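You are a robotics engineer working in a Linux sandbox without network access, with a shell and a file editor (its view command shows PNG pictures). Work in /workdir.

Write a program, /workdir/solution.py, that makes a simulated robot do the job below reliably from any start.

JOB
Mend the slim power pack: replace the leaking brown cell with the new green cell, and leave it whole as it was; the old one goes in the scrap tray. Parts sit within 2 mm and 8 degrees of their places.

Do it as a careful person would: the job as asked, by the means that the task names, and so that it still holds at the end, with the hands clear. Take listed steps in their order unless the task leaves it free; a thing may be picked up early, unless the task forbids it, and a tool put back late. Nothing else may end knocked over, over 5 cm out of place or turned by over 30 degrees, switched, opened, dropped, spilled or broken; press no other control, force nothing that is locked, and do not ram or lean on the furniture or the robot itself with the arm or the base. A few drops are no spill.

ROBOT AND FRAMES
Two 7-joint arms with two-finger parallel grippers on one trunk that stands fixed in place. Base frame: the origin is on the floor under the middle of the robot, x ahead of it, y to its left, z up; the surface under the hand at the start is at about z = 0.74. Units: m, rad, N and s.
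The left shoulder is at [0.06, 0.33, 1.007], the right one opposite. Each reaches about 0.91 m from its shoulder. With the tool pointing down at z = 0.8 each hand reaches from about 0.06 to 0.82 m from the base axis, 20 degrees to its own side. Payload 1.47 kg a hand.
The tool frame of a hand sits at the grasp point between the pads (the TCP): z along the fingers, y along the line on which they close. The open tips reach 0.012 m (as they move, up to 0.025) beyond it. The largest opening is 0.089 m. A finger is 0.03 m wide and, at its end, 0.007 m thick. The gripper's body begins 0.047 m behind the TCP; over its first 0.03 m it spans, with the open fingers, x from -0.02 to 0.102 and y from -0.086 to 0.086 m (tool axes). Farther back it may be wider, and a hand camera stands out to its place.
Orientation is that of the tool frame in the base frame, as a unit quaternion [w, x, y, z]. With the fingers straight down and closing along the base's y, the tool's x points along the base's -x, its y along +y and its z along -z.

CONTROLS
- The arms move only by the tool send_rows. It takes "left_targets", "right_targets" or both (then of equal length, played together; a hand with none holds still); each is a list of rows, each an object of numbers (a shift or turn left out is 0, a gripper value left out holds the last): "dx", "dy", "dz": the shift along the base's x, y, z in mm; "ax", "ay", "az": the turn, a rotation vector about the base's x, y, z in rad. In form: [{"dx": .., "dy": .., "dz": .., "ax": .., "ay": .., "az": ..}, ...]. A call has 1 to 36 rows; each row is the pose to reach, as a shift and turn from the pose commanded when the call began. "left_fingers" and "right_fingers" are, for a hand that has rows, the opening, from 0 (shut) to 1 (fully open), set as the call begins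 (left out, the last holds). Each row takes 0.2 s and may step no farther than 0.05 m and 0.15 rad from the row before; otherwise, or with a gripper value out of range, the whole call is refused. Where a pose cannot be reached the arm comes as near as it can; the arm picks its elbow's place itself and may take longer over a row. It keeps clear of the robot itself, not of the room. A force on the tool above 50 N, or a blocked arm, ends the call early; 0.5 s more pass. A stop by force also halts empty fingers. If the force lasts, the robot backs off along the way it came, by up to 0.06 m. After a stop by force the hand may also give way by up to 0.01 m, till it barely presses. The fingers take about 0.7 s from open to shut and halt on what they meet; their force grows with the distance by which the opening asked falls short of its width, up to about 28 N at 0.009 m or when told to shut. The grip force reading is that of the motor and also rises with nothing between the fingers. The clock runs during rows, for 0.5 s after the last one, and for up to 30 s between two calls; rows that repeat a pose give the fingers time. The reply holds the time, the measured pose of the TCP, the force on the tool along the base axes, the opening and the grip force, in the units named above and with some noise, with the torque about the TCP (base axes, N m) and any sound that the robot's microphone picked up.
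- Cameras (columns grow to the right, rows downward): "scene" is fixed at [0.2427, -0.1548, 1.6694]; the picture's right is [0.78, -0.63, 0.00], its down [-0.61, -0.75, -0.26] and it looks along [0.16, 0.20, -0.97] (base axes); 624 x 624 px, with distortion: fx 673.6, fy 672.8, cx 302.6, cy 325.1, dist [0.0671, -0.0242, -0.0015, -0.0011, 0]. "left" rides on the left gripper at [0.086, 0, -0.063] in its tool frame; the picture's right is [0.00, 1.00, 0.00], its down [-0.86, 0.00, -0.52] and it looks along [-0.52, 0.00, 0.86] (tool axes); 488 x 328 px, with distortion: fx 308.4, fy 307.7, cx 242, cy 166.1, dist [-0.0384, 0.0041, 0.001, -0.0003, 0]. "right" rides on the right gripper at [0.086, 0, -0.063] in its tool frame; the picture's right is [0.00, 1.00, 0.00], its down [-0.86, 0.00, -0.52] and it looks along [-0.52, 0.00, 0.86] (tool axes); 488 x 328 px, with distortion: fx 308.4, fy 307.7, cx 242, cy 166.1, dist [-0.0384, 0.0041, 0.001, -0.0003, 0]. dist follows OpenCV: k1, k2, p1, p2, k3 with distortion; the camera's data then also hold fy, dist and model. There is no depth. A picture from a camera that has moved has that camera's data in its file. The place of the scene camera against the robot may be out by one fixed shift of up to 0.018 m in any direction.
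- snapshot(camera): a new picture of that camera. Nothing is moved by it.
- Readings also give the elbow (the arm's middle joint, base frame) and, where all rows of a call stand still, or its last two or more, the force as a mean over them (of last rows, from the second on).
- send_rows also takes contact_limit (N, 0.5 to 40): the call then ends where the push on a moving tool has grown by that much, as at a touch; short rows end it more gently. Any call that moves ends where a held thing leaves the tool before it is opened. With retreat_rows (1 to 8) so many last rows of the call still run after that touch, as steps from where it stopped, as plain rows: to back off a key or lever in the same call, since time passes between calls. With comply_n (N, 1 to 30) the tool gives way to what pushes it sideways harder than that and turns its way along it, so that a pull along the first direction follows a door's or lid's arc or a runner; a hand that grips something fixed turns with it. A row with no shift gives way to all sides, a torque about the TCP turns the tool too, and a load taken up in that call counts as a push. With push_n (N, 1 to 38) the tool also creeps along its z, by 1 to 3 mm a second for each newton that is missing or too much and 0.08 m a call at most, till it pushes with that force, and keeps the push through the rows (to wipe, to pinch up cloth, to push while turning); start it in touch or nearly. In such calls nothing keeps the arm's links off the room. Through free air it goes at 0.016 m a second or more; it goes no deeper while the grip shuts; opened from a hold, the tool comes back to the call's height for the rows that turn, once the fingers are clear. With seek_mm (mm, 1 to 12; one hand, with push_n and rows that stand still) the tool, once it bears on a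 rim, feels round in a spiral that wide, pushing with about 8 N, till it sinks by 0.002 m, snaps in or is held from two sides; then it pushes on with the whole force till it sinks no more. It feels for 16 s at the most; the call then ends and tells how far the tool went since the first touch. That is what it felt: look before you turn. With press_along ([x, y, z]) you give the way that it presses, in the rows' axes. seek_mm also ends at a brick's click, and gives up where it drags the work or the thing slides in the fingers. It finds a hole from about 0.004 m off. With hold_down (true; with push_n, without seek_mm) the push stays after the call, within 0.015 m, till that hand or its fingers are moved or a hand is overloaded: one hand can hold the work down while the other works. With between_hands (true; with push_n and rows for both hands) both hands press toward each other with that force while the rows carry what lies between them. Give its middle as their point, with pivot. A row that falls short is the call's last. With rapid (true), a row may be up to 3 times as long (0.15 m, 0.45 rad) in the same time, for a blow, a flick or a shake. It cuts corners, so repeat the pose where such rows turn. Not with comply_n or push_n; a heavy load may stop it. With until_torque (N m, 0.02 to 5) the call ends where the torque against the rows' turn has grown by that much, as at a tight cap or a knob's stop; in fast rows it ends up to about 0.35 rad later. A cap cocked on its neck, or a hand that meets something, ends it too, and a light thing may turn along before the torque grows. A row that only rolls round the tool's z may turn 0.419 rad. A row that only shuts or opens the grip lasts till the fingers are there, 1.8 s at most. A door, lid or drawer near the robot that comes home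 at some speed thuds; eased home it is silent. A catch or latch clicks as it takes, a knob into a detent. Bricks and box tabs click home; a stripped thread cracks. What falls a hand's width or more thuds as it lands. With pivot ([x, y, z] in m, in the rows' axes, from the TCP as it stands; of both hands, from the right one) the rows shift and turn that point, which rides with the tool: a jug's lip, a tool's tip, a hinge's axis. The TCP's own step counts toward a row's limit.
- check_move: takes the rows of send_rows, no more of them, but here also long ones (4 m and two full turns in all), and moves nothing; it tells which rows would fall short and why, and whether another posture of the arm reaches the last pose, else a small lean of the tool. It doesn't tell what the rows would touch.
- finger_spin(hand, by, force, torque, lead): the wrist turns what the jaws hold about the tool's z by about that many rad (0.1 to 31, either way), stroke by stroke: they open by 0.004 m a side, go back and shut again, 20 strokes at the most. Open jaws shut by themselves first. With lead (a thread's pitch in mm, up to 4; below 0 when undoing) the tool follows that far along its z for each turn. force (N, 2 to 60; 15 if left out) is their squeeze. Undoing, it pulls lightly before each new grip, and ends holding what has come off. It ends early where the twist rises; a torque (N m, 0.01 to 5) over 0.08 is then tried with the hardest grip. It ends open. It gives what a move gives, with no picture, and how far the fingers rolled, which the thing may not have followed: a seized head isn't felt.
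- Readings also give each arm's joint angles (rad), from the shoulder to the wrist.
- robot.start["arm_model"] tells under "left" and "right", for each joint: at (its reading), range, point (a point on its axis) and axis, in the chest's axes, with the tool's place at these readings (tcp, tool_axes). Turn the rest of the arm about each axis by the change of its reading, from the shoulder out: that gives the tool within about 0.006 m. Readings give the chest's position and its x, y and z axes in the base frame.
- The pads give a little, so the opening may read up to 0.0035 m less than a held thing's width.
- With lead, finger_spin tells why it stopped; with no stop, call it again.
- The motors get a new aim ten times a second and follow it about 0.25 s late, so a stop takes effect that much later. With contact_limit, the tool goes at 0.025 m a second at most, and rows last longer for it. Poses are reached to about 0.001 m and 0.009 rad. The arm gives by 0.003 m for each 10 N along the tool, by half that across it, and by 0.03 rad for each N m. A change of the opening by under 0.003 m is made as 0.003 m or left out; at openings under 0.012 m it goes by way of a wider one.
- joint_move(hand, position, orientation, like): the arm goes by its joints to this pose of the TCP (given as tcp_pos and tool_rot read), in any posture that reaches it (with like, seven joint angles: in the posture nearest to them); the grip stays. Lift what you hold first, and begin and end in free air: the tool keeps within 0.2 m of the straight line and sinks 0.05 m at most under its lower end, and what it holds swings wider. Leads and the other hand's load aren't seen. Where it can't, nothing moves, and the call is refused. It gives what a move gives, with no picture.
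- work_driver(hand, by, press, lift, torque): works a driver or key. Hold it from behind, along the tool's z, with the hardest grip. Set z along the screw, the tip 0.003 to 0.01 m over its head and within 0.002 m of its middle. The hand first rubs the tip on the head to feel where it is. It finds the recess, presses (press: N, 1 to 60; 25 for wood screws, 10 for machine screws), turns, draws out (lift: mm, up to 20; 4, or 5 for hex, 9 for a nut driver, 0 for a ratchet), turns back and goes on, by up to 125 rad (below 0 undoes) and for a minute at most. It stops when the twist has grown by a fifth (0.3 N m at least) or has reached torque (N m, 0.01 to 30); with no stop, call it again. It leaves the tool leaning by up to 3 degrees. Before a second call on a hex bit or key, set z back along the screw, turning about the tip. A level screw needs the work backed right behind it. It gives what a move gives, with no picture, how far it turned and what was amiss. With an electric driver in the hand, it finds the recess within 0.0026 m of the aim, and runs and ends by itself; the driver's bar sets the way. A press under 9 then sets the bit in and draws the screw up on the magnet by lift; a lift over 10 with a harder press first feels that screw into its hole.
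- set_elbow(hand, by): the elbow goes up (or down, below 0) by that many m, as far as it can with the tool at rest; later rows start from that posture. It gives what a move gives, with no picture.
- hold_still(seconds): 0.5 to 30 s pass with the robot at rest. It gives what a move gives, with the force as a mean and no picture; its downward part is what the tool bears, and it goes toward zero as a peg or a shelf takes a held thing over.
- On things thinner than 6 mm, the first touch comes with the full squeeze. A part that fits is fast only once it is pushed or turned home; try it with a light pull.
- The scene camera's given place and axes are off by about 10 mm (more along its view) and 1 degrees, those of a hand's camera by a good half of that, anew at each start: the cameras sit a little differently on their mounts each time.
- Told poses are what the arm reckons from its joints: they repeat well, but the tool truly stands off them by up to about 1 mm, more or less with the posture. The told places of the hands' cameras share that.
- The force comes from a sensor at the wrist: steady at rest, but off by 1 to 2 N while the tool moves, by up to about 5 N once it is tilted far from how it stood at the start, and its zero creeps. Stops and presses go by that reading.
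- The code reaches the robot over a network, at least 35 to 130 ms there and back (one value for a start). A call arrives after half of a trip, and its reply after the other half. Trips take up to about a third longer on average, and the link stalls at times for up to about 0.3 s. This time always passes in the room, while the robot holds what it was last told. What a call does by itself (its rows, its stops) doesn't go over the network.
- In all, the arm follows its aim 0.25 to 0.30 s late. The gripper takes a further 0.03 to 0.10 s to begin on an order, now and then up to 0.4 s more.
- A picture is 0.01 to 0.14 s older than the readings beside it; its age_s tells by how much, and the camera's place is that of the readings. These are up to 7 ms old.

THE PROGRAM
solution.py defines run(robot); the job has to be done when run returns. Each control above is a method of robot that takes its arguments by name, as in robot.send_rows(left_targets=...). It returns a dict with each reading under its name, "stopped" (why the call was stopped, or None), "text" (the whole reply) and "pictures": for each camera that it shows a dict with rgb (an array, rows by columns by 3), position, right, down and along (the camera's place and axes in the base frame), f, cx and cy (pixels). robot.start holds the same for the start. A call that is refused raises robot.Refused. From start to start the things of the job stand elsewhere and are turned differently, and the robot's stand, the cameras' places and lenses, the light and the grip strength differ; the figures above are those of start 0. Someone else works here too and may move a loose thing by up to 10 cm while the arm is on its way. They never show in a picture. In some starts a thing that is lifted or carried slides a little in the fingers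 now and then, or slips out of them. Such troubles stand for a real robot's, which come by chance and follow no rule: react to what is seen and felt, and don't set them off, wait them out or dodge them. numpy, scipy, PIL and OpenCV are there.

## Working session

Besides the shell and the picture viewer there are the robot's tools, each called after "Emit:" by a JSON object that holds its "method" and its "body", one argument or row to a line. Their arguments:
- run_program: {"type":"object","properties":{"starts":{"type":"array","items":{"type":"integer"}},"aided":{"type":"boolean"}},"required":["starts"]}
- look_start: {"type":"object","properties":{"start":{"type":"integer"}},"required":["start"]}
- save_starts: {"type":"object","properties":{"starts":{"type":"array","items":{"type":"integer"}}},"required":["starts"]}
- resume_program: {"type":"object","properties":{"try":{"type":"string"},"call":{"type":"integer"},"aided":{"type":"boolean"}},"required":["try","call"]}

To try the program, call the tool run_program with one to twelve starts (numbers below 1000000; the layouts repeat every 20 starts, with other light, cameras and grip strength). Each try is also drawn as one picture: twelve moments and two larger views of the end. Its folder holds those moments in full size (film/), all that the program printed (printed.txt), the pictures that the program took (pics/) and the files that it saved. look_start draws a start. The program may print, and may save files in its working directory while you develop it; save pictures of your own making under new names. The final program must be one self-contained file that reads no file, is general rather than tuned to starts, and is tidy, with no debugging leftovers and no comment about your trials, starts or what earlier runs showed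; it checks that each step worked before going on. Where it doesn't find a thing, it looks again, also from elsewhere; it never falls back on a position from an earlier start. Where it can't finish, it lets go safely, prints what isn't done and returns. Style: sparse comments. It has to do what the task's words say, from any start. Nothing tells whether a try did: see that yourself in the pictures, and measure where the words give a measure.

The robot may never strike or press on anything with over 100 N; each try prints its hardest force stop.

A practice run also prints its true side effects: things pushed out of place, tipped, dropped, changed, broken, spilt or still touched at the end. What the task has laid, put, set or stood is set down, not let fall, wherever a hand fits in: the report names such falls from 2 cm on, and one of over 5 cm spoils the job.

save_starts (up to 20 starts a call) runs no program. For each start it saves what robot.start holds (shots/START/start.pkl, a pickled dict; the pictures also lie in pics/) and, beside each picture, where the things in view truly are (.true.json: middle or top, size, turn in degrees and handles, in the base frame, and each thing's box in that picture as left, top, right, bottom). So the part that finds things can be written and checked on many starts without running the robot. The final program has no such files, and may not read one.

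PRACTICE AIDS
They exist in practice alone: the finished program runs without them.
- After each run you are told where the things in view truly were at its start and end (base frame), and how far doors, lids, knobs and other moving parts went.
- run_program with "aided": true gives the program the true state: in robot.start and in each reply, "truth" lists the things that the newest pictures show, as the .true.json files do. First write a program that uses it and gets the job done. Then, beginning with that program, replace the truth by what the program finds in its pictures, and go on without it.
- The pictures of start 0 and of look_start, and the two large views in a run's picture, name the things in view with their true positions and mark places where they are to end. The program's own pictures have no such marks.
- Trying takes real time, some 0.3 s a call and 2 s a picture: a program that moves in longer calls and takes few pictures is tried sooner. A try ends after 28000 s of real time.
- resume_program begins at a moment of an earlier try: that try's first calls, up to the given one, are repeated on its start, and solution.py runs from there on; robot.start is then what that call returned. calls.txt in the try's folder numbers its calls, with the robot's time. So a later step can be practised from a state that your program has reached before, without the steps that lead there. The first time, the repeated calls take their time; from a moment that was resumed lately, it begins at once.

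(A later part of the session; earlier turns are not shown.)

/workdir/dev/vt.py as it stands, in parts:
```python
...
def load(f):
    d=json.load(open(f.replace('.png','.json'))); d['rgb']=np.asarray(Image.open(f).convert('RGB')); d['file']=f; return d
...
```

View /tmp/m.png

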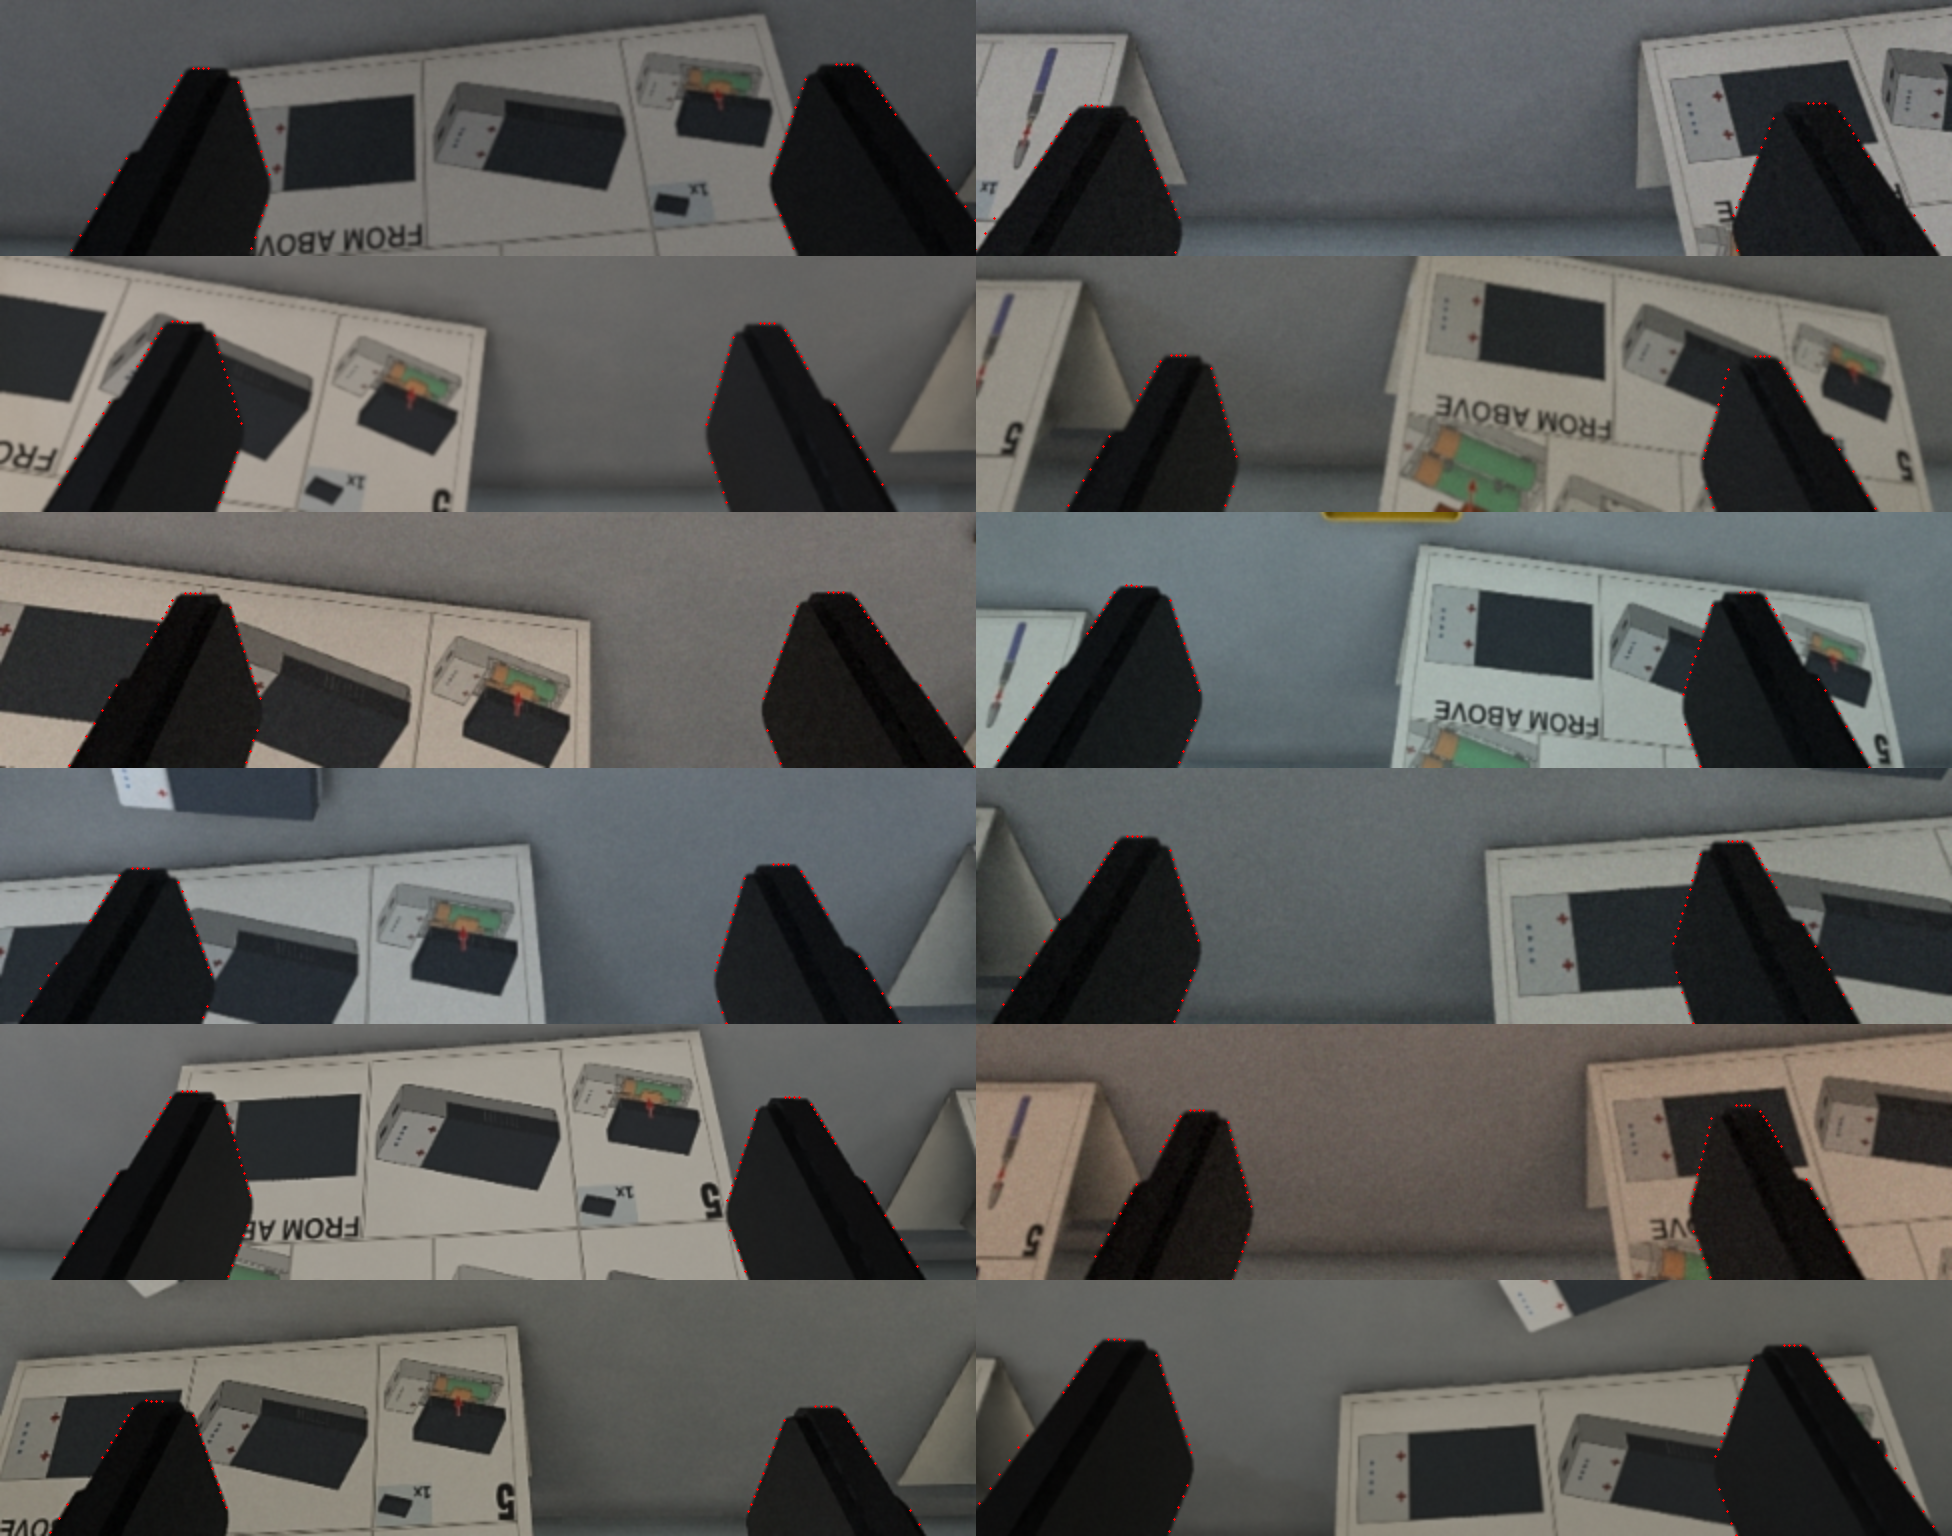

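```bash
cd /workdir; tail -4 runs/012_start0/printed.txt | cut -c1-1500; cat runs/012_start0/calls.txt | cut -c1-200 | tail -8; python - <<'E'
import pickle,glob
f=sorted(glob.glob('/workdir/runs/012_start0/snap_*.pkl'))[0]
r=pickle.load(open(f,'rb')); print({k:(v if k!='pictures' else '') for k,v in r.items()})
E
grep -h "allow a turn" -r runs/*/printed.txt | head -3 | cut -c1-1500
```

```text
 t 29.4 right [0.4524, -0.1995, 1.0634] cmd [ 0.4528 -0.2     1.0639] F [-1.6, -0.1, 0.3] T [0.02, -0.24, 0.01] gap 0.089 gf 0.1 stop  | []
{'stopped': None, 'text': 'left hand would fall short: row 2 (row 2: the arm is stretched; short by 0.118 m and 0.0 rad; no clear posture reaches the last pose from here)', 'left hand would fall short': 'row 2 (row 2: the arm is stretched; short by 0.118 m and 0.0 rad; no clear posture reaches the last pose from here)', 'pictures': {}}
{'stopped': None, 'text': 'left hand would fall short: row 1 (row 1: the arm would meet the other arm; short by 0.084 m and 0.0 rad; no clear posture reaches the last pose from here; it does with the tool turned by [-0.471, 0.0, 0.227] rad about the base axes)', 'left hand would fall short': 'row 1 (row 1: the arm would meet the other arm; short by 0.084 m and 0.0 rad; no clear posture reaches the last pose from here; it does with the tool turned by [-0.471, 0.0, 0.227] rad about the base axes)', 'pictures': {}}
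{'stopped': None, 'text': 'every row is in reach', 'every row is in reach': '', 'pictures': {}}
13 24.6 s send_rows
14 24.6 s snapshot
15 27.2 s send_rows
16 29.4 s send_rows
17 29.5 s snapshot
18 29.5 s check_move
19 29.6 s check_move
20 29.7 s check_move
{'stopped': None, 'text': 'taken', 'taken': '', 'pictures': ''}
right joints allow a turn about the tool's z of: [1.745, -6.283]
chest axes: [[1.0, 0.0, 0.0], [0.0, 1.0, 0.0001], [0.0, -0.0001, 1.0]] dict_keys(['stopped', 'text', 't', 'left_tcp_pos', 'left_tool_rot', 'left_ft_force', 'left_torque', 'left_finger_gap', 'left_grasp_force', 'left_joint angles', 'left_elbow', 'right_tcp_pos', 'right_tool_rot', 'right_ft_force', 'right_torque', 'right_finger_gap', 'right_grasp_force', 'right_joint angles', 'right_elbow', "right joints allow a turn about the tool's z of", 'chest position', 'chest axes', 'truth', 'pictures']) dict_keys([])
 t 3.5 left [0.4882, -0.1162, 0.9273] cmd [ 0.5216 -0.1667  0.8886] F [0.5, 0.2, 0.7] T [-0.03, 0.03, 0.03] gap 0.089 gf 0.0 stop None | ['left hand out of reach, approached as far as the arm can: row 7 (row 7: the arm is stretched; short by 0.036 m and 0.07 rad)', "left joints allow a turn about the tool's z of: [0.698, -5.585]"]
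```

```bash
cd /workdir; cat > dev/mot.py <<'E'
import numpy as np, cv2, pickle
from scipy.spatial.transform import Rotation
from scipy.optimize import least_squares
MM = 0.001
DEG = np.pi / 180
TABLE = 0.740


class Trouble(Exception):
    pass


def shift(x=0.0, y=0.0, z=0.0):
    T = np.eye(4)
    T[:3, 3] = x, y, z
    return T


def turn(x=0.0, y=0.0, z=0.0):
    T = np.eye(4)
    T[:3, :3] = Rotation.from_rotvec([x, y, z]).as_matrix()
    return T


def flat(x, y, z, yaw):
    return shift(x, y, z) @ turn(z=yaw)


def apply(T, points):
    return np.asarray(points, float) @ T[:3, :3].T + T[:3, 3]


def rotvec(T):
    return Rotation.from_matrix(T[:3, :3]).as_rotvec()


def yaw_of(T):
    return np.arctan2(-T[0, 1], T[1, 1])


def wrap(a, period=2 * np.pi):
    return (a + period / 2) % period - period / 2

inv = np.linalg.inv
norm = np.linalg.norm
UPRIGHT = np.diag([1.0, -1.0, -1.0, 1.0])
def leaning(lean): return turn(y=-lean) @ UPRIGHT
SLANT = leaning(30 * DEG) @ shift(0.0138, 0, -0.0248)


class Arm:
    def __init__(self, link, name):
        self.link, self.name = link, name
        self.side = 1 if name == "left" else -1
        self.shoulder = np.array([0.06, 0.33 * self.side, 1.007])

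    def read(self, key):
        return self.link.state[f"{self.name}_{key}"]

    @property
    def pose(self):
        w, x, y, z = self.read("tool_rot")
        return shift(*self.read("tcp_pos")) @ turn(*Rotation.from_quat([x, y, z, w]).as_rotvec())

    @property
    def gap(self):
        return self.read("finger_gap")

    def bearing(self, T):
        x, y, _ = apply(T, [0, 0, -0.247]) - self.shoulder
        return np.arctan2(y, x)

    def path(self, goals, step, swing, unwind=0):
        poses, here, roll = [], self.pose, self.read("joint angles")[6]
        for goal in goals:
            spin = wrap(yaw_of(goal) - yaw_of(here))
            roll += self.side * (spin - wrap(self.bearing(goal) - self.bearing(here)))
            if unwind:
                extra = wrap(roll) - roll
                if unwind < 0:
                    extra -= 2 * np.pi * np.sign(wrap(roll))
                spin += self.side * extra
                roll += extra
                unwind = 0
            tip = rotvec(inv(turn(z=spin) @ here) @ goal)
            move = goal[:3, 3] - here[:3, 3]
            n = int(max(norm(move) / step, (abs(spin) + norm(tip)) / swing)) + 1
            for s in np.arange(1, n + 1) / n:
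                T = turn(z=s * spin) @ here @ turn(*s * tip)
                T[:3, 3] = here[:3, 3] + s * move
                poses.append(T)
            here = goal
        return poses

    def rows(self, poses, origin):
        rows, last = [], np.zeros(3)
        for T in poses:
            r = rotvec(T @ inv(origin))
            other = r * (1 - 2 * np.pi / max(norm(r), 1e-9))
            last = other if norm(other - last) < norm(r - last) else r
            values = np.r_[(T[:3, 3] - origin[:3, 3]) / MM, last]
            rows.append(dict(zip(("dx", "dy", "dz", "ax", "ay", "az"), map(float, values))))
        return {f"{self.name}_targets": rows}

    def check(self, *goals, unwind=1):
        poses = self.path(goals, 0.3, 0.7, unwind)
        return len(poses),self.link.robot.check_move(**self.rows(poses, self.pose))["text"]

    def go(self, *goals, gap=None, step=0.04, rest=1, unwind=0, **how):
        origin = self.pose
        poses = self.path(goals, step, 0.13, unwind) or [origin]
        poses += poses[-1:] * rest
        if gap is not None:
            how[f"{self.name}_fingers"] = float(min(1.0, gap / 0.089))
        for i in range(0, len(poses), 22):
            part = poses[i:i + 22]
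            reply = self.link.send(**self.rows(part, origin), **how)
            if reply["stopped"] or "out of reach" in reply["text"]:
                print('  !!',self.name,[l[:260] for l in reply['text'].split('\n') if 'stopped' in l or 'reach' in l])
                return False
            origin = part[-1]
        return True

    def settle(self, goal, within=0.3 * MM):
        for _ in range(4):
            here = self.pose
            if norm(goal[:3, 3] - here[:3, 3]) < within and norm(rotvec(inv(here) @ goal)) < 0.006:
                break
            self.go(goal)


class Link:
    def __init__(self, robot):
        self.robot, self.state, self.heard = robot, robot.start, []

    def send(self, **call):
        self.state = self.robot.send_rows(**call)
        self.heard += [line for line in self.state["text"].splitlines() if line.startswith("heard")]
        return self.state
np.set_printoptions(precision=3,suppress=True,linewidth=200)
def tru(r,name):
    t=[t for t in r['truth'] if t['name']==name]
    return flat(*t[0]['centre'][:2],TABLE,t[0]['yaw']*DEG) if t else None
E
cat > dev/e12.py <<'E'
def run(robot):
    link=Link(robot); L=Arm(link,'left'); R=Arm(link,'right'); data=[]
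    def snap(tag):
        r=robot.snapshot(camera='left'); data.append(dict(tag=tag,pic=r['pictures']['left'],tool=L.pose,gap=L.gap,truth=r['truth'])); return r
    def rep(a,goal,tag):
        print(tag,a.name,'err',(a.pose[:3,3]-goal[:3,3])/MM,rotvec(inv(goal)@a.pose)/DEG,'q',np.round(a.read('joint angles'),2).tolist(),'F',a.read('ft_force'))
    P=tru(robot.start,'slim power pack')
    g=flat(0.30,-0.50,1.06,-90*DEG)@leaning(-25*DEG); R.go(g,unwind=1,gap=0.064); rep(R,g,'park')
    for i,y in enumerate((0.34,0.17,0.0,-0.17)):
        g=flat(0.44,y,0.95,-90*DEG)@SLANT; L.go(g,unwind=i==0,rest=2); r=snap('survey')
        if i in(0,3): rep(L,g,'survey')
        if tru(r,'slim power pack') is not None: P=tru(r,'slim power pack')
    for x,y,z,a in((-20,0,110,0),(0,40,60,-20),(0,-40,60,20),(20,0,40,0),(-22,0,40,0)):
        g=P@flat(x*MM,y*MM,z*MM,a*DEG)@SLANT; ok=L.go(g,rest=2); snap('cal')
        if not ok or x==-22: rep(L,g,'cal')
    g=P@shift(-0.022,0,0.014)@SLANT; print('low',L.check(g,unwind=0))
    g=P@shift(-0.022,0,0.06)@SLANT; L.go(g)
    A=P@shift(0.046,0,0.013)@leaning(-25*DEG)@shift(z=-0.0215)
    B=P@shift(0.046,0,0.018)@turn(z=np.pi)@leaning(55*DEG)@shift(z=-0.0215)
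    good=None
    for n,G in(('A',A),('B',B)):
        pre=shift(z=0.08)@G
        for u in(1,-1):
            c=R.check(shift(z=0.16)@P@shift(0.04)@inv(P)@G,pre,G,unwind=u); print(n,u,c)
            if 'every' in c[1]:
                good=good or (G,u); break
    if good:
        G,u=good
        R.go(shift(z=0.16)@P@shift(0.04)@inv(P)@G,shift(z=0.06)@G,unwind=u,rest=2); rep(R,shift(z=0.06)@G,'pre'); snap('holder')
        print('low',L.check(P@shift(-0.022,0,0.014)@SLANT,unwind=0))
    pickle.dump(data,open('data.pkl','wb'))
E
cat dev/mot.py dev/e12.py > solution.py
```

```text
(no output)
```

Emit:
{"method": "run_program", "body": {
  "starts": [0,12,15,8],
  "aided": true
}}

```text
start 0: the program ran to its end; ended at 28 s after 26 calls; force stops 0; side effects: none; picture: runs/013_start0/film.png
truly, at the start (base frame, m): slim power pack middle [0.481, -0.161, 0.753], turned -98.0 degrees; green cell middle [0.392, 0.181, 0.748], turned 97.0 degrees; cell cover middle [0.483, -0.144, 0.757], turned -98.0 degrees; w scrap top [0.368, -0.013, 0.744], turned 3.0 degrees; scrap tray middle [0.368, -0.013, 0.755], turned 3.0 degrees; cell rest middle [0.475, 0.15, 0.75], turned -90.0 degrees; leaflet middle [0.725, 0.043, 0.873], turned -82.0 degrees; ink refill middle [0.455, -0.6, 0.797], turned -90.0 degrees
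truly, at the end (base frame, m): slim power pack middle [0.481, -0.161, 0.753], turned -98.0 degrees; green cell middle [0.392, 0.181, 0.748], turned 97.0 degrees; cell cover middle [0.483, -0.144, 0.757], turned -98.0 degrees; w scrap top [0.368, -0.013, 0.744], turned 3.0 degrees; scrap tray middle [0.368, -0.013, 0.755], turned 3.0 degrees; leaflet middle [0.725, 0.043, 0.873], turned -82.0 degrees; cell rest middle [0.475, 0.15, 0.75], turned -90.0 degrees
park right err [-0.1 -0.1 -0.1] [-0.    -0.163  0.   ] q [-0.74, -0.38, -0.1, 2.14, 0.26, 1.7, 0.74] F [0.4, 1.3, 0.0]
survey left err [-0.5    0.051  0.023] [-0.015 -0.101 -0.256] q [0.22, -0.24, -0.49, 2.28, 0.42, 1.24, -1.99] F [-0.1, -0.8, 0.3]
survey left err [-0.3   -0.149  0.523] [-0.12  -0.08   0.136] q [0.71, 0.28, 0.14, 1.81, 0.48, 0.72, -1.04] F [-0.2, -0.1, 0.2]
cal left err [-0.124 -0.13   0.423] [ 0.181 -0.011  0.112] q [0.58, 0.6, 0.19, 1.81, 0.66, 0.53, -1.53] F [0.1, 0.3, 0.3]
low (1, 'every row is in reach')
A 1 (4, 'every row is in reach')
B 1 (9, 'every row is in reach')
pre right err [-0.333  0.15   0.014] [ 0.014 -0.22  -0.11 ] q [-0.39, 0.06, 0.52, 2.46, 0.71, 0.63, 1.26] F [0.2, 1.1, 0.1]
low (1, 'every row is in reach')

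start 12: the program ran to its end; ended at 44 s after 28 calls; force stops 0; side effects: none; picture: runs/013_start12/film.png
truly, at the start (base frame, m): slim power pack middle [0.349, 0.156, 0.753], turned -34.0 degrees; green cell middle [0.44, 0.025, 0.748], turned -109.0 degrees; cell cover middle [0.335, 0.166, 0.757], turned -34.0 degrees; w scrap top [0.452, -0.086, 0.744], turned 151.0 degrees; leaflet middle [0.727, -0.029, 0.873], turned -100.0 degrees; scrap tray middle [0.452, -0.086, 0.755], turned 151.0 degrees; cell rest middle [0.475, 0.15, 0.75], turned -90.0 degrees; red mains insert middle [0.425, 0.49, 0.756], turned -102.0 degrees; black charging insert middle [0.425, 0.405, 0.756], turned -107.0 degrees
truly, at the end (base frame, m): slim power pack middle [0.349, 0.156, 0.753], turned -34.0 degrees; cell cover middle [0.335, 0.166, 0.757], turned -34.0 degrees; w scrap top [0.452, -0.086, 0.744], turned 151.0 degrees; cell rest middle [0.475, 0.15, 0.75], turned -90.0 degrees; scrap tray middle [0.452, -0.086, 0.755], turned 151.0 degrees; black charging insert middle [0.425, 0.405, 0.756], turned -107.0 degrees; brass thumb nut middle [0.535, 0.418, 0.755], turned 90.0 degrees; nut board middle [0.535, 0.445, 0.747], turned -90.0 degrees; leaflet middle [0.727, -0.029, 0.873], turned -100.0 degrees; brass thumb nut middle [0.535, 0.472, 0.755], turned 90.0 degrees
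park right err [-0.4  0.3  0.5] [-0.044 -0.084  0.176] q [-0.74, -0.38, -0.1, 2.14, 0.26, 1.7, 0.74] F [-0.2, -0.1, -0.1]
survey left err [0.3   0.151 0.123] [-0.136 -0.179 -0.12 ] q [-0.07, -0.21, -0.22, 2.27, 0.47, 1.27, -2.04] F [0.2, -0.4, -0.1]
survey left err [-0.3    0.351 -0.377] [-0.141  0.254  0.214] q [0.49, 0.29, 0.38, 1.83, 0.39, 0.68, -0.99] F [0.2, -0.3, -0.2]
cal left err [-0.189  0.047 -0.477] [ 0.036 -0.186 -0.046] q [0.04, -0.28, 0.8, 2.87, 2.17, 0.07, -1.87] F [0.1, -0.1, -0.2]
low (1, 'every row is in reach')
A 1 (5, 'every row is in reach')
B 1 (10, 'every row is in reach')
pre right err [-0.469  0.604 -0.286] [ 0.054  0.334 -0.074] q [0.19, 0.66, 0.72, 1.76, 0.01, 0.93, 1.4] F [-0.1, -0.1, 0.1]
low (1, 'every row is in reach')

start 15: the program ran to its end; ended at 45 s after 29 calls; force stops 0; side effects: none; picture: runs/013_start15/film.png
truly, at the start (base frame, m): slim power pack middle [0.549, 0.057, 0.753], turned -140.0 degrees; green cell middle [0.493, 0.342, 0.748], turned -23.0 degrees; cell cover middle [0.562, 0.068, 0.757], turned -140.0 degrees; w scrap top [0.525, -0.19, 0.744], turned -90.0 degrees; scrap tray middle [0.525, -0.19, 0.755], turned -90.0 degrees; cell rest middle [0.525, 0.25, 0.75], turned -90.0 degrees; leaflet middle [0.749, 0.053, 0.873], turned -87.0 degrees; black charging insert middle [0.475, 0.505, 0.756], turned -107.0 degrees
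truly, at the end (base frame, m): slim power pack middle [0.549, 0.057, 0.753], turned -140.0 degrees; green cell middle [0.493, 0.342, 0.748], turned -23.0 degrees; cell cover middle [0.562, 0.068, 0.757], turned -140.0 degrees; leaflet middle [0.749, 0.053, 0.873], turned -87.0 degrees; cell rest middle [0.525, 0.25, 0.75], turned -90.0 degrees; scrap tray middle [0.525, -0.19, 0.755], turned -90.0 degrees; black charging insert middle [0.475, 0.505, 0.756], turned -107.0 degrees
park right err [-0.2  0.   0.5] [ 0.079  0.267 -0.018] q [-0.32, -0.43, -0.44, 2.15, 0.15, 1.66, 0.87] F [0.1, -0.1, 0.4]
survey left err [-0.6   -0.549  0.523] [-0.157 -0.001 -0.042] q [1.0, -0.6, -1.13, 2.3, -0.02, 1.16, -1.62] F [-0.1, -0.4, 0.1]
survey left err [ 0.2   -0.049 -0.377] [-0.376 -0.022  0.151] q [1.52, 0.38, -0.8, 1.78, 0.87, 0.88, -1.27] F [0.4, 0.0, 0.5]
cal left err [-0.497  0.57  -0.477] [-0.06   0.075 -0.114] q [0.74, 0.84, -0.64, 1.44, 0.87, 1.46, -2.55] F [0.4, 0.4, 0.3]
low (1, 'every row is in reach')
A 1 (10, 'every row is in reach')
B 1 (8, 'every row is in reach')
pre right err [ 0.199 -0.491 -0.986] [ 0.009 -0.209  0.232] q [2.63, -0.86, -1.89, 2.11, -1.43, 0.67, -2.25] F [-0.1, 0.0, -0.1]
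low (1, 'every row is in reach')

start 8: the program ran to its end; ended at 36 s after 27 calls; force stops 0; side effects: none; picture: runs/013_start8/film.png
truly, at the start (base frame, m): slim power pack middle [0.328, 0.067, 0.753], turned -69.0 degrees; green cell middle [0.392, 0.204, 0.754], turned -88.0 degrees; cell cover middle [0.322, 0.083, 0.757], turned -69.0 degrees; w scrap top [0.425, -0.19, 0.744], turned -90.0 degrees; cell rest middle [0.379, 0.266, 0.75], turned -71.0 degrees; black charging insert middle [0.375, 0.505, 0.756], turned -107.0 degrees; brass thumb nut middle [0.485, 0.518, 0.755], turned 90.0 degrees; leaflet middle [0.627, 0.136, 0.873], turned -78.0 degrees; nut board middle [0.485, 0.545, 0.747], turned -90.0 degrees; brass thumb nut middle [0.485, 0.572, 0.755], turned 90.0 degrees; red mains insert middle [0.375, 0.59, 0.756], turned -102.0 degrees; scrap tray middle [0.425, -0.19, 0.755], turned -90.0 degrees
truly, at the end (base frame, m): slim power pack middle [0.328, 0.067, 0.753], turned -69.0 degrees; green cell middle [0.392, 0.204, 0.754], turned -88.0 degrees; cell cover middle [0.322, 0.083, 0.757], turned -69.0 degrees; cell rest middle [0.379, 0.266, 0.75], turned -71.0 degrees; leaflet middle [0.627, 0.136, 0.873], turned -78.0 degrees
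park right err [-0.2  0.5  0.4] [0.176 0.013 0.044] q [-0.55, -0.39, -0.25, 2.15, 0.22, 1.68, 0.79] F [-0.1, 0.1, 0.0]
survey left err [0.3   0.451 0.023] [-0.235 -0.08  -0.063] q [0.85, -0.45, -1.04, 2.29, 0.14, 1.17, -1.76] F [0.1, 0.0, 0.0]
survey left err [-0.1   -0.049 -0.377] [-0.136  0.176 -0.12 ] q [1.3, 0.31, -0.53, 1.79, 0.74, 0.8, -1.2] F [-0.1, 0.1, 0.0]
cal left err [ 0.145 -0.058 -0.077] [-0.123  0.162  0.124] q [1.81, -0.38, -1.21, 3.0, 0.23, -0.15, -0.9] F [0.0, -0.1, -0.1]
low (1, 'every row is in reach')
A 1 (4, 'every row is in reach')
B 1 (10, 'every row is in reach')
pre right err [-0.441  0.027 -0.586] [-0.028 -0.089 -0.116] q [-0.03, 0.13, 0.79, 2.43, 0.64, 0.54, 1.41] F [-0.5, 0.5, -0.4]
low (1, 'every row is in reach')
```

Emit:
{"method": "run_program", "body": {
  "starts": [21,22,23,24,25,26,27,29],
  "aided": true
}}

```text
start 21: the program ran to its end; ended at 37 s after 27 calls; force stops 0; side effects: none; picture: runs/014_start21/film.png
truly, at the start (base frame, m): slim power pack middle [0.523, -0.052, 0.753], turned -70.0 degrees; green cell middle [0.454, 0.053, 0.748], turned 158.0 degrees; cell cover middle [0.517, -0.036, 0.757], turned -70.0 degrees; w scrap top [0.475, -0.24, 0.744], turned -90.0 degrees; scrap tray middle [0.475, -0.24, 0.755], turned -90.0 degrees; cell rest middle [0.475, 0.2, 0.75], turned -90.0 degrees; leaflet middle [0.733, -0.064, 0.873], turned -102.0 degrees; refill board middle [0.455, -0.58, 0.757], turned -90.0 degrees; black charging insert middle [0.425, 0.455, 0.756], turned -107.0 degrees
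truly, at the end (base frame, m): slim power pack middle [0.523, -0.052, 0.753], turned -70.0 degrees; green cell middle [0.454, 0.053, 0.748], turned 158.0 degrees; cell cover middle [0.517, -0.036, 0.757], turned -70.0 degrees; scrap tray middle [0.475, -0.24, 0.755], turned -90.0 degrees; leaflet middle [0.733, -0.064, 0.873], turned -102.0 degrees; cell rest middle [0.475, 0.2, 0.75], turned -90.0 degrees
park right err [-0.2 -0.2 -0.1] [-0.062 -0.224  0.097] q [-0.04, -0.5, -0.65, 2.15, 0.07, 1.65, 0.98] F [0.0, 0.0, -0.1]
survey left err [-0.1   -0.449 -0.177] [-0.115 -0.001 -0.198] q [0.08, -0.22, -0.36, 2.28, 0.45, 1.26, -2.02] F [0.1, 0.1, -0.3]
survey left err [ 0.     0.151 -0.077] [ 0.256  0.098 -0.015] q [0.6, 0.28, 0.26, 1.82, 0.43, 0.69, -1.02] F [0.2, 0.4, -0.4]
cal left err [-0.322 -0.295  0.023] [-0.391  0.221  0.171] q [0.32, 0.44, 0.35, 2.13, 0.76, 0.22, -1.33] F [-0.2, 0.2, -0.3]
low (1, 'every row is in reach')
A 1 (4, 'every row is in reach')
B 1 (9, 'every row is in reach')
pre right err [-0.141 -0.636  0.014] [ 0.314  0.097 -0.086] q [0.41, 0.41, -0.13, 1.94, 0.63, 0.92, 1.09] F [0.4, 0.0, -0.4]
low (1, 'every row is in reach')

start 22: the program ran to its end; ended at 36 s after 27 calls; force stops 0; side effects: none; picture: runs/014_start22/film.png
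truly, at the start (base frame, m): slim power pack middle [0.552, -0.049, 0.753], turned -56.0 degrees; green cell middle [0.556, -0.163, 0.748], turned 97.0 degrees; cell cover middle [0.542, -0.034, 0.757], turned -56.0 degrees; w scrap top [0.575, -0.29, 0.744], turned -90.0 degrees; cell rest middle [0.575, 0.15, 0.75], turned -90.0 degrees; scrap tray middle [0.575, -0.29, 0.755], turned -90.0 degrees; leaflet middle [0.788, -0.079, 0.873], turned -99.0 degrees
truly, at the end (base frame, m): slim power pack middle [0.552, -0.049, 0.753], turned -56.0 degrees; green cell middle [0.556, -0.163, 0.748], turned 97.0 degrees; cell cover middle [0.542, -0.034, 0.757], turned -56.0 degrees; w scrap top [0.575, -0.29, 0.744], turned -90.0 degrees; leaflet middle [0.788, -0.079, 0.873], turned -99.0 degrees; cell rest middle [0.575, 0.15, 0.75], turned -90.0 degrees; scrap tray middle [0.575, -0.29, 0.755], turned -90.0 degrees; black charging insert middle [0.525, 0.405, 0.756], turned -107.0 degrees
park right err [-0.9  0.   0.1] [0.018 0.013 0.079] q [-0.12, -0.48, -0.59, 2.15, 0.09, 1.65, 0.95] F [0.2, 0.1, 0.1]
survey left err [-0.1    0.051  0.023] [0.036 0.077 0.177] q [0.08, -0.22, -0.36, 2.28, 0.45, 1.26, -2.02] F [-0.4, -0.1, -0.1]
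survey left err [ 0.5   -0.249 -0.077] [ 0.    -0.001  0.   ] q [0.6, 0.28, 0.26, 1.82, 0.43, 0.7, -1.02] F [-0.1, 0.0, 0.2]
cal left err [-0.047 -0.111 -0.677] [ 0.121  0.284 -0.13 ] q [0.4, 0.48, 0.29, 2.12, 0.61, 0.08, -0.95] F [-0.3, -0.1, 0.2]
low (1, 'every row is in reach')
A 1 (4, 'every row is in reach')
B 1 (10, 'every row is in reach')
pre right err [ 0.296  0.069 -0.186] [-0.161  0.091  0.001] q [0.38, 0.6, -0.12, 1.62, 0.54, 1.13, 0.96] F [-0.3, 0.0, 0.0]
low (1, 'every row is in reach')

start 23: the program ran to its end; ended at 35 s after 27 calls; force stops 0; side effects: none; picture: runs/014_start23/film.png
truly, at the start (base frame, m): slim power pack middle [0.568, 0.02, 0.753], turned -96.0 degrees; green cell middle [0.485, 0.066, 0.748], turned -95.0 degrees; cell cover middle [0.569, 0.038, 0.757], turned -96.0 degrees; w scrap top [0.419, -0.104, 0.744], turned -38.0 degrees; scrap tray middle [0.419, -0.104, 0.755], turned -38.0 degrees; cell rest middle [0.475, 0.2, 0.75], turned -90.0 degrees; leaflet middle [0.757, 0.015, 0.873], turned -84.0 degrees; black charging insert middle [0.425, 0.455, 0.756], turned -107.0 degrees; brass thumb nut middle [0.535, 0.468, 0.755], turned 90.0 degrees
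truly, at the end (base frame, m): slim power pack middle [0.568, 0.02, 0.753], turned -96.0 degrees; green cell middle [0.485, 0.066, 0.748], turned -95.0 degrees; cell cover middle [0.569, 0.038, 0.757], turned -96.0 degrees; w scrap top [0.419, -0.104, 0.744], turned -38.0 degrees; scrap tray middle [0.419, -0.104, 0.755], turned -38.0 degrees; leaflet middle [0.757, 0.015, 0.873], turned -84.0 degrees; cell rest middle [0.475, 0.2, 0.75], turned -90.0 degrees; brass thumb nut middle [0.535, 0.468, 0.755], turned 90.0 degrees
park right err [-0.3 -0.5  0.4] [0.018 0.013 0.079] q [0.03, -0.53, -0.7, 2.15, 0.04, 1.65, 1.02] F [0.9, 0.1, 0.4]
survey left err [0.    0.051 0.123] [-0.235 -0.08  -0.063] q [0.55, -0.3, -0.79, 2.28, 0.32, 1.21, -1.91] F [-0.3, -0.2, 0.2]
survey left err [-0.3    0.051 -0.177] [0.    0.155 0.   ] q [1.04, 0.28, -0.23, 1.81, 0.62, 0.75, -1.13] F [-0.3, -0.3, -0.1]
cal left err [ 0.053  0.174 -0.077] [-0.287  0.226  0.222] q [0.58, 0.55, -0.25, 1.84, 0.92, 0.84, -1.96] F [-0.2, -0.4, -0.2]
low (1, 'every row is in reach')
A 1 (4, 'every row is in reach')
B 1 (9, 'every row is in reach')
pre right err [-0.442  0.385 -0.686] [ 0.085 -0.105  0.042] q [0.46, 0.43, -0.02, 1.96, 0.68, 0.62, 1.59] F [0.9, 0.3, 0.5]
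low (1, 'every row is in reach')

start 24: the program ran to its end; ended at 34 s after 27 calls; force stops 0; side effects: none; picture: runs/014_start24/film.png
truly, at the start (base frame, m): slim power pack middle [0.538, 0.036, 0.753], turned -112.0 degrees; green cell middle [0.441, 0.011, 0.748], turned 174.0 degrees; cell cover middle [0.545, 0.052, 0.757], turned -112.0 degrees; w scrap top [0.525, -0.19, 0.744], turned -90.0 degrees; scrap tray middle [0.525, -0.19, 0.755], turned -90.0 degrees; cell rest middle [0.525, 0.25, 0.75], turned -90.0 degrees; leaflet middle [0.753, 0.149, 0.873], turned -84.0 degrees
truly, at the end (base frame, m): slim power pack middle [0.538, 0.036, 0.753], turned -112.0 degrees; green cell middle [0.441, 0.011, 0.748], turned 174.0 degrees; cell cover middle [0.545, 0.052, 0.757], turned -112.0 degrees; scrap tray middle [0.525, -0.19, 0.755], turned -90.0 degrees; cell rest middle [0.525, 0.25, 0.75], turned -90.0 degrees; leaflet middle [0.753, 0.149, 0.873], turned -84.0 degrees
park right err [-0.2 -0.5  0.2] [-0.176  0.013 -0.044] q [0.05, -0.53, -0.71, 2.15, 0.03, 1.65, 1.02] F [-0.6, -0.2, -0.1]
survey left err [-0.5    0.051  0.223] [-0.099 -0.101  0.057] q [0.31, -0.26, -0.57, 2.28, 0.39, 1.23, -1.97] F [-0.9, -0.2, -0.8]
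survey left err [ 0.2    0.251 -0.277] [ 0.    -0.001  0.   ] q [0.77, 0.27, 0.07, 1.81, 0.5, 0.72, -1.06] F [-1.0, 0.4, -0.6]
cal left err [ 0.591 -0.514 -0.377] [-0.1   -0.009  0.001] q [0.36, 0.53, -0.02, 1.84, 0.69, 0.92, -2.08] F [-0.4, 0.1, -0.7]
low (1, 'every row is in reach')
A 1 (4, 'every row is in reach')
B 1 (8, 'every row is in reach')
pre right err [-0.564  0.575  0.014] [0.379 0.144 0.211] q [0.41, 0.31, 0.18, 2.19, 0.59, 0.34, 1.99] F [0.0, 0.0, -0.3]
low (1, 'every row is in reach')

start 25: the program ran to its end; ended at 36 s after 27 calls; force stops 0; side effects: none; picture: runs/014_start25/film.png
truly, at the start (base frame, m): slim power pack middle [0.594, -0.083, 0.753], turned -62.0 degrees; green cell middle [0.478, 0.274, 0.748], turned 180.0 degrees; cell cover middle [0.586, -0.068, 0.757], turned -62.0 degrees; w scrap top [0.461, 0.065, 0.744], turned -25.0 degrees; cell rest middle [0.525, 0.2, 0.75], turned -90.0 degrees; scrap tray middle [0.461, 0.065, 0.755], turned -25.0 degrees; black charging insert middle [0.475, 0.455, 0.756], turned -107.0 degrees; brass thumb nut middle [0.585, 0.468, 0.755], turned 90.0 degrees; nut board middle [0.585, 0.495, 0.747], turned -90.0 degrees
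truly, at the end (base frame, m): slim power pack middle [0.594, -0.083, 0.753], turned -62.0 degrees; green cell middle [0.478, 0.274, 0.748], turned 180.0 degrees; cell cover middle [0.586, -0.068, 0.757], turned -62.0 degrees; w scrap top [0.461, 0.065, 0.744], turned -25.0 degrees; scrap tray middle [0.461, 0.065, 0.755], turned -25.0 degrees; leaflet middle [0.804, -0.048, 0.873], turned -84.0 degrees; cell rest middle [0.525, 0.2, 0.75], turned -90.0 degrees
park right err [-0.4 -0.6 -0.4] [-0.123 -0.163  0.193] q [-0.06, -0.49, -0.63, 2.15, 0.08, 1.65, 0.97] F [0.0, 0.0, 0.1]
survey left err [-0.5    0.051  0.023] [-0.157 -0.001 -0.042] q [0.31, -0.25, -0.58, 2.28, 0.39, 1.23, -1.97] F [0.5, 0.0, -0.4]
survey left err [-0.4    0.251 -0.377] [-0.057  0.254 -0.099] q [0.77, 0.27, 0.07, 1.82, 0.52, 0.71, -1.07] F [0.4, 0.0, -0.2]
cal left err [-0.161 -1.021 -0.477] [ 0.018 -0.426  0.156] q [0.62, 0.6, 0.03, 1.84, 0.73, 0.3, -1.11] F [0.1, -0.1, 0.1]
low (1, 'every row is in reach')
A 1 (4, 'every row is in reach')
B 1 (10, 'every row is in reach')
pre right err [-0.061  0.438  0.314] [ 0.044  0.179 -0.002] q [0.37, 0.67, -0.22, 1.52, 0.6, 1.18, 0.97] F [0.0, 0.1, 0.5]
low (1, 'every row is in reach')

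start 26: the program ran to its end; ended at 41 s after 29 calls; force stops 0; side effects: none; picture: runs/014_start26/film.png
truly, at the start (base frame, m): slim power pack middle [0.382, -0.013, 0.753], turned -128.0 degrees; green cell middle [0.357, 0.236, 0.748], turned 161.0 degrees; cell cover middle [0.393, 0.001, 0.757], turned -128.0 degrees; w scrap top [0.425, -0.19, 0.744], turned -90.0 degrees; scrap tray middle [0.425, -0.19, 0.755], turned -90.0 degrees; cell rest middle [0.425, 0.25, 0.75], turned -90.0 degrees; leaflet middle [0.683, 0.015, 0.873], turned -103.0 degrees; refill board middle [0.405, -0.53, 0.757], turned -90.0 degrees
truly, at the end (base frame, m): slim power pack middle [0.382, -0.013, 0.753], turned -128.0 degrees; green cell middle [0.357, 0.236, 0.748], turned 161.0 degrees; cell cover middle [0.393, 0.001, 0.757], turned -128.0 degrees; w scrap top [0.425, -0.19, 0.744], turned -90.0 degrees; scrap tray middle [0.425, -0.19, 0.755], turned -90.0 degrees; cell rest middle [0.425, 0.25, 0.75], turned -90.0 degrees; leaflet middle [0.683, 0.015, 0.873], turned -103.0 degrees
park right err [-0.1  0.  -0.4] [-0.062  0.092  0.097] q [-0.06, -0.49, -0.63, 2.15, 0.07, 1.65, 0.98] F [0.2, -0.2, -0.1]
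survey left err [-0.3   -0.149 -0.077] [ 0.177 -0.179 -0.036] q [0.6, -0.33, -0.83, 2.29, 0.29, 1.19, -1.88] F [0.1, -0.1, 0.3]
survey left err [ 0.     0.351 -0.277] [-0.313 -0.001 -0.084] q [1.08, 0.29, -0.28, 1.8, 0.64, 0.77, -1.14] F [0.4, -0.3, 0.3]
cal left err [ 0.379 -0.19  -0.077] [ 0.249 -0.09  -0.002] q [0.86, 0.31, -0.3, 2.18, 0.83, 0.89, -2.27] F [0.1, -0.2, 0.0]
low (1, 'every row is in reach')
A 1 (11, 'every row is in reach')
B 1 (8, 'every row is in reach')
pre right err [ 0.015 -0.491  0.014] [0.19  0.147 0.088] q [1.85, -0.3, -1.34, 2.75, -1.09, 0.13, -2.52] F [0.5, -0.1, -0.1]
low (1, 'every row is in reach')

start 27: the program ran to its end; ended at 36 s after 27 calls; force stops 0; side effects: none; picture: runs/014_start27/film.png
truly, at the start (base frame, m): slim power pack middle [0.51, 0.17, 0.753], turned -97.0 degrees; green cell middle [0.482, 0.308, 0.748], turned -102.0 degrees; cell cover middle [0.512, 0.187, 0.757], turned -97.0 degrees; w scrap top [0.361, 0.011, 0.744], turned -63.0 degrees; cell rest middle [0.425, 0.3, 0.75], turned -90.0 degrees; brass thumb nut middle [0.485, 0.568, 0.755], turned 90.0 degrees; leaflet middle [0.689, -0.008, 0.873], turned -86.0 degrees; scrap tray middle [0.361, 0.011, 0.755], turned -63.0 degrees; nut board middle [0.485, 0.595, 0.747], turned -90.0 degrees; brass thumb nut middle [0.485, 0.622, 0.755], turned 90.0 degrees
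truly, at the end (base frame, m): slim power pack middle [0.51, 0.17, 0.753], turned -97.0 degrees; green cell middle [0.482, 0.308, 0.748], turned -102.0 degrees; cell cover middle [0.512, 0.187, 0.757], turned -97.0 degrees; w scrap top [0.361, 0.011, 0.744], turned -63.0 degrees; cell rest middle [0.425, 0.3, 0.75], turned -90.0 degrees; scrap tray middle [0.361, 0.011, 0.755], turned -63.0 degrees; leaflet middle [0.689, -0.008, 0.873], turned -86.0 degrees; brass thumb nut middle [0.485, 0.568, 0.755], turned 90.0 degrees; nut board middle [0.485, 0.595, 0.747], turned -90.0 degrees; brass thumb nut middle [0.485, 0.622, 0.755], turned 90.0 degrees
park right err [ 0.  -0.3  0.4] [ 0.079 -0.084 -0.018] q [-0.46, -0.4, -0.33, 2.15, 0.2, 1.68, 0.82] F [-1.7, 0.4, 0.0]
survey left err [ 0.    -0.549  0.623] [-0.063 -0.179  0.235] q [1.03, -0.65, -1.16, 2.3, -0.07, 1.16, -1.57] F [0.7, -0.2, 1.1]
survey left err [-0.3    0.351 -1.177] [-0.156  0.155 -0.042] q [1.6, 0.42, -0.91, 1.78, 0.92, 0.91, -1.3] F [0.7, -0.2, 0.9]
cal left err [-0.036 -0.282 -0.177] [-0.14   0.311 -0.236] q [1.0, 0.51, -0.98, 2.16, 1.13, 1.11, -2.38] F [0.8, -0.2, 1.0]
low (1, 'every row is in reach')
A 1 (5, 'every row is in reach')
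B 1 (9, 'every row is in reach')
pre right err [-0.387  0.576 -0.686] [ 0.088  0.128 -0.131] q [0.28, 0.57, 0.5, 1.89, 0.09, 0.42, 2.28] F [-1.4, 0.1, 0.2]
low (1, 'every row is in reach')

start 29: the program ran to its end; ended at 36 s after 27 calls; force stops 0; side effects: none; picture: runs/014_start29/film.png
truly, at the start (base frame, m): slim power pack middle [0.443, -0.051, 0.753], turned -65.0 degrees; green cell middle [0.621, 0.073, 0.748], turned -53.0 degrees; cell cover middle [0.435, -0.036, 0.757], turned -65.0 degrees; w scrap top [0.525, -0.19, 0.744], turned -90.0 degrees; cell rest middle [0.525, 0.25, 0.75], turned -90.0 degrees; scrap tray middle [0.525, -0.19, 0.755], turned -90.0 degrees; ink refill middle [0.505, -0.5, 0.797], turned -90.0 degrees; refill board middle [0.505, -0.53, 0.757], turned -90.0 degrees; refill spring middle [0.505, -0.56, 0.754], turned -90.0 degrees
truly, at the end (base frame, m): slim power pack middle [0.443, -0.051, 0.753], turned -65.0 degrees; green cell middle [0.621, 0.073, 0.748], turned -53.0 degrees; cell cover middle [0.435, -0.036, 0.757], turned -65.0 degrees; scrap tray middle [0.525, -0.19, 0.755], turned -90.0 degrees; cell rest middle [0.525, 0.25, 0.75], turned -90.0 degrees; leaflet middle [0.808, -0.05, 0.873], turned -85.0 degrees; ink refill middle [0.505, -0.5, 0.797], turned -90.0 degrees; refill board middle [0.505, -0.53, 0.757], turned -90.0 degrees
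park right err [ 0.3 -0.1  0.3] [-0.114 -0.084 -0.141] q [-0.12, -0.47, -0.59, 2.15, 0.1, 1.66, 0.94] F [-0.2, -0.2, -0.2]
survey left err [ 0.2   -0.249  0.223] [ 0.015 -0.101  0.256] q [0.3, -0.25, -0.57, 2.28, 0.39, 1.23, -1.98] F [0.2, -0.4, -0.1]
survey left err [ 0.    -0.049 -0.477] [-0.099 -0.101  0.057] q [0.77, 0.27, 0.07, 1.81, 0.5, 0.72, -1.06] F [0.2, -0.1, 0.0]
cal left err [ 0.087 -0.046 -1.077] [-0.074  0.036 -0.141] q [0.45, 0.3, 0.4, 2.34, 1.1, 0.06, -1.42] F [0.1, -0.2, 0.1]
low (1, 'every row is in reach')
A 1 (4, 'every row is in reach')
B 1 (10, 'every row is in reach')
pre right err [-0.18   0.325  0.014] [-0.174  0.098  0.368] q [0.34, 0.23, 0.01, 2.2, 0.59, 0.85, 1.07] F [-0.2, -0.3, -0.1]
low (1, 'every row is in reach')
```

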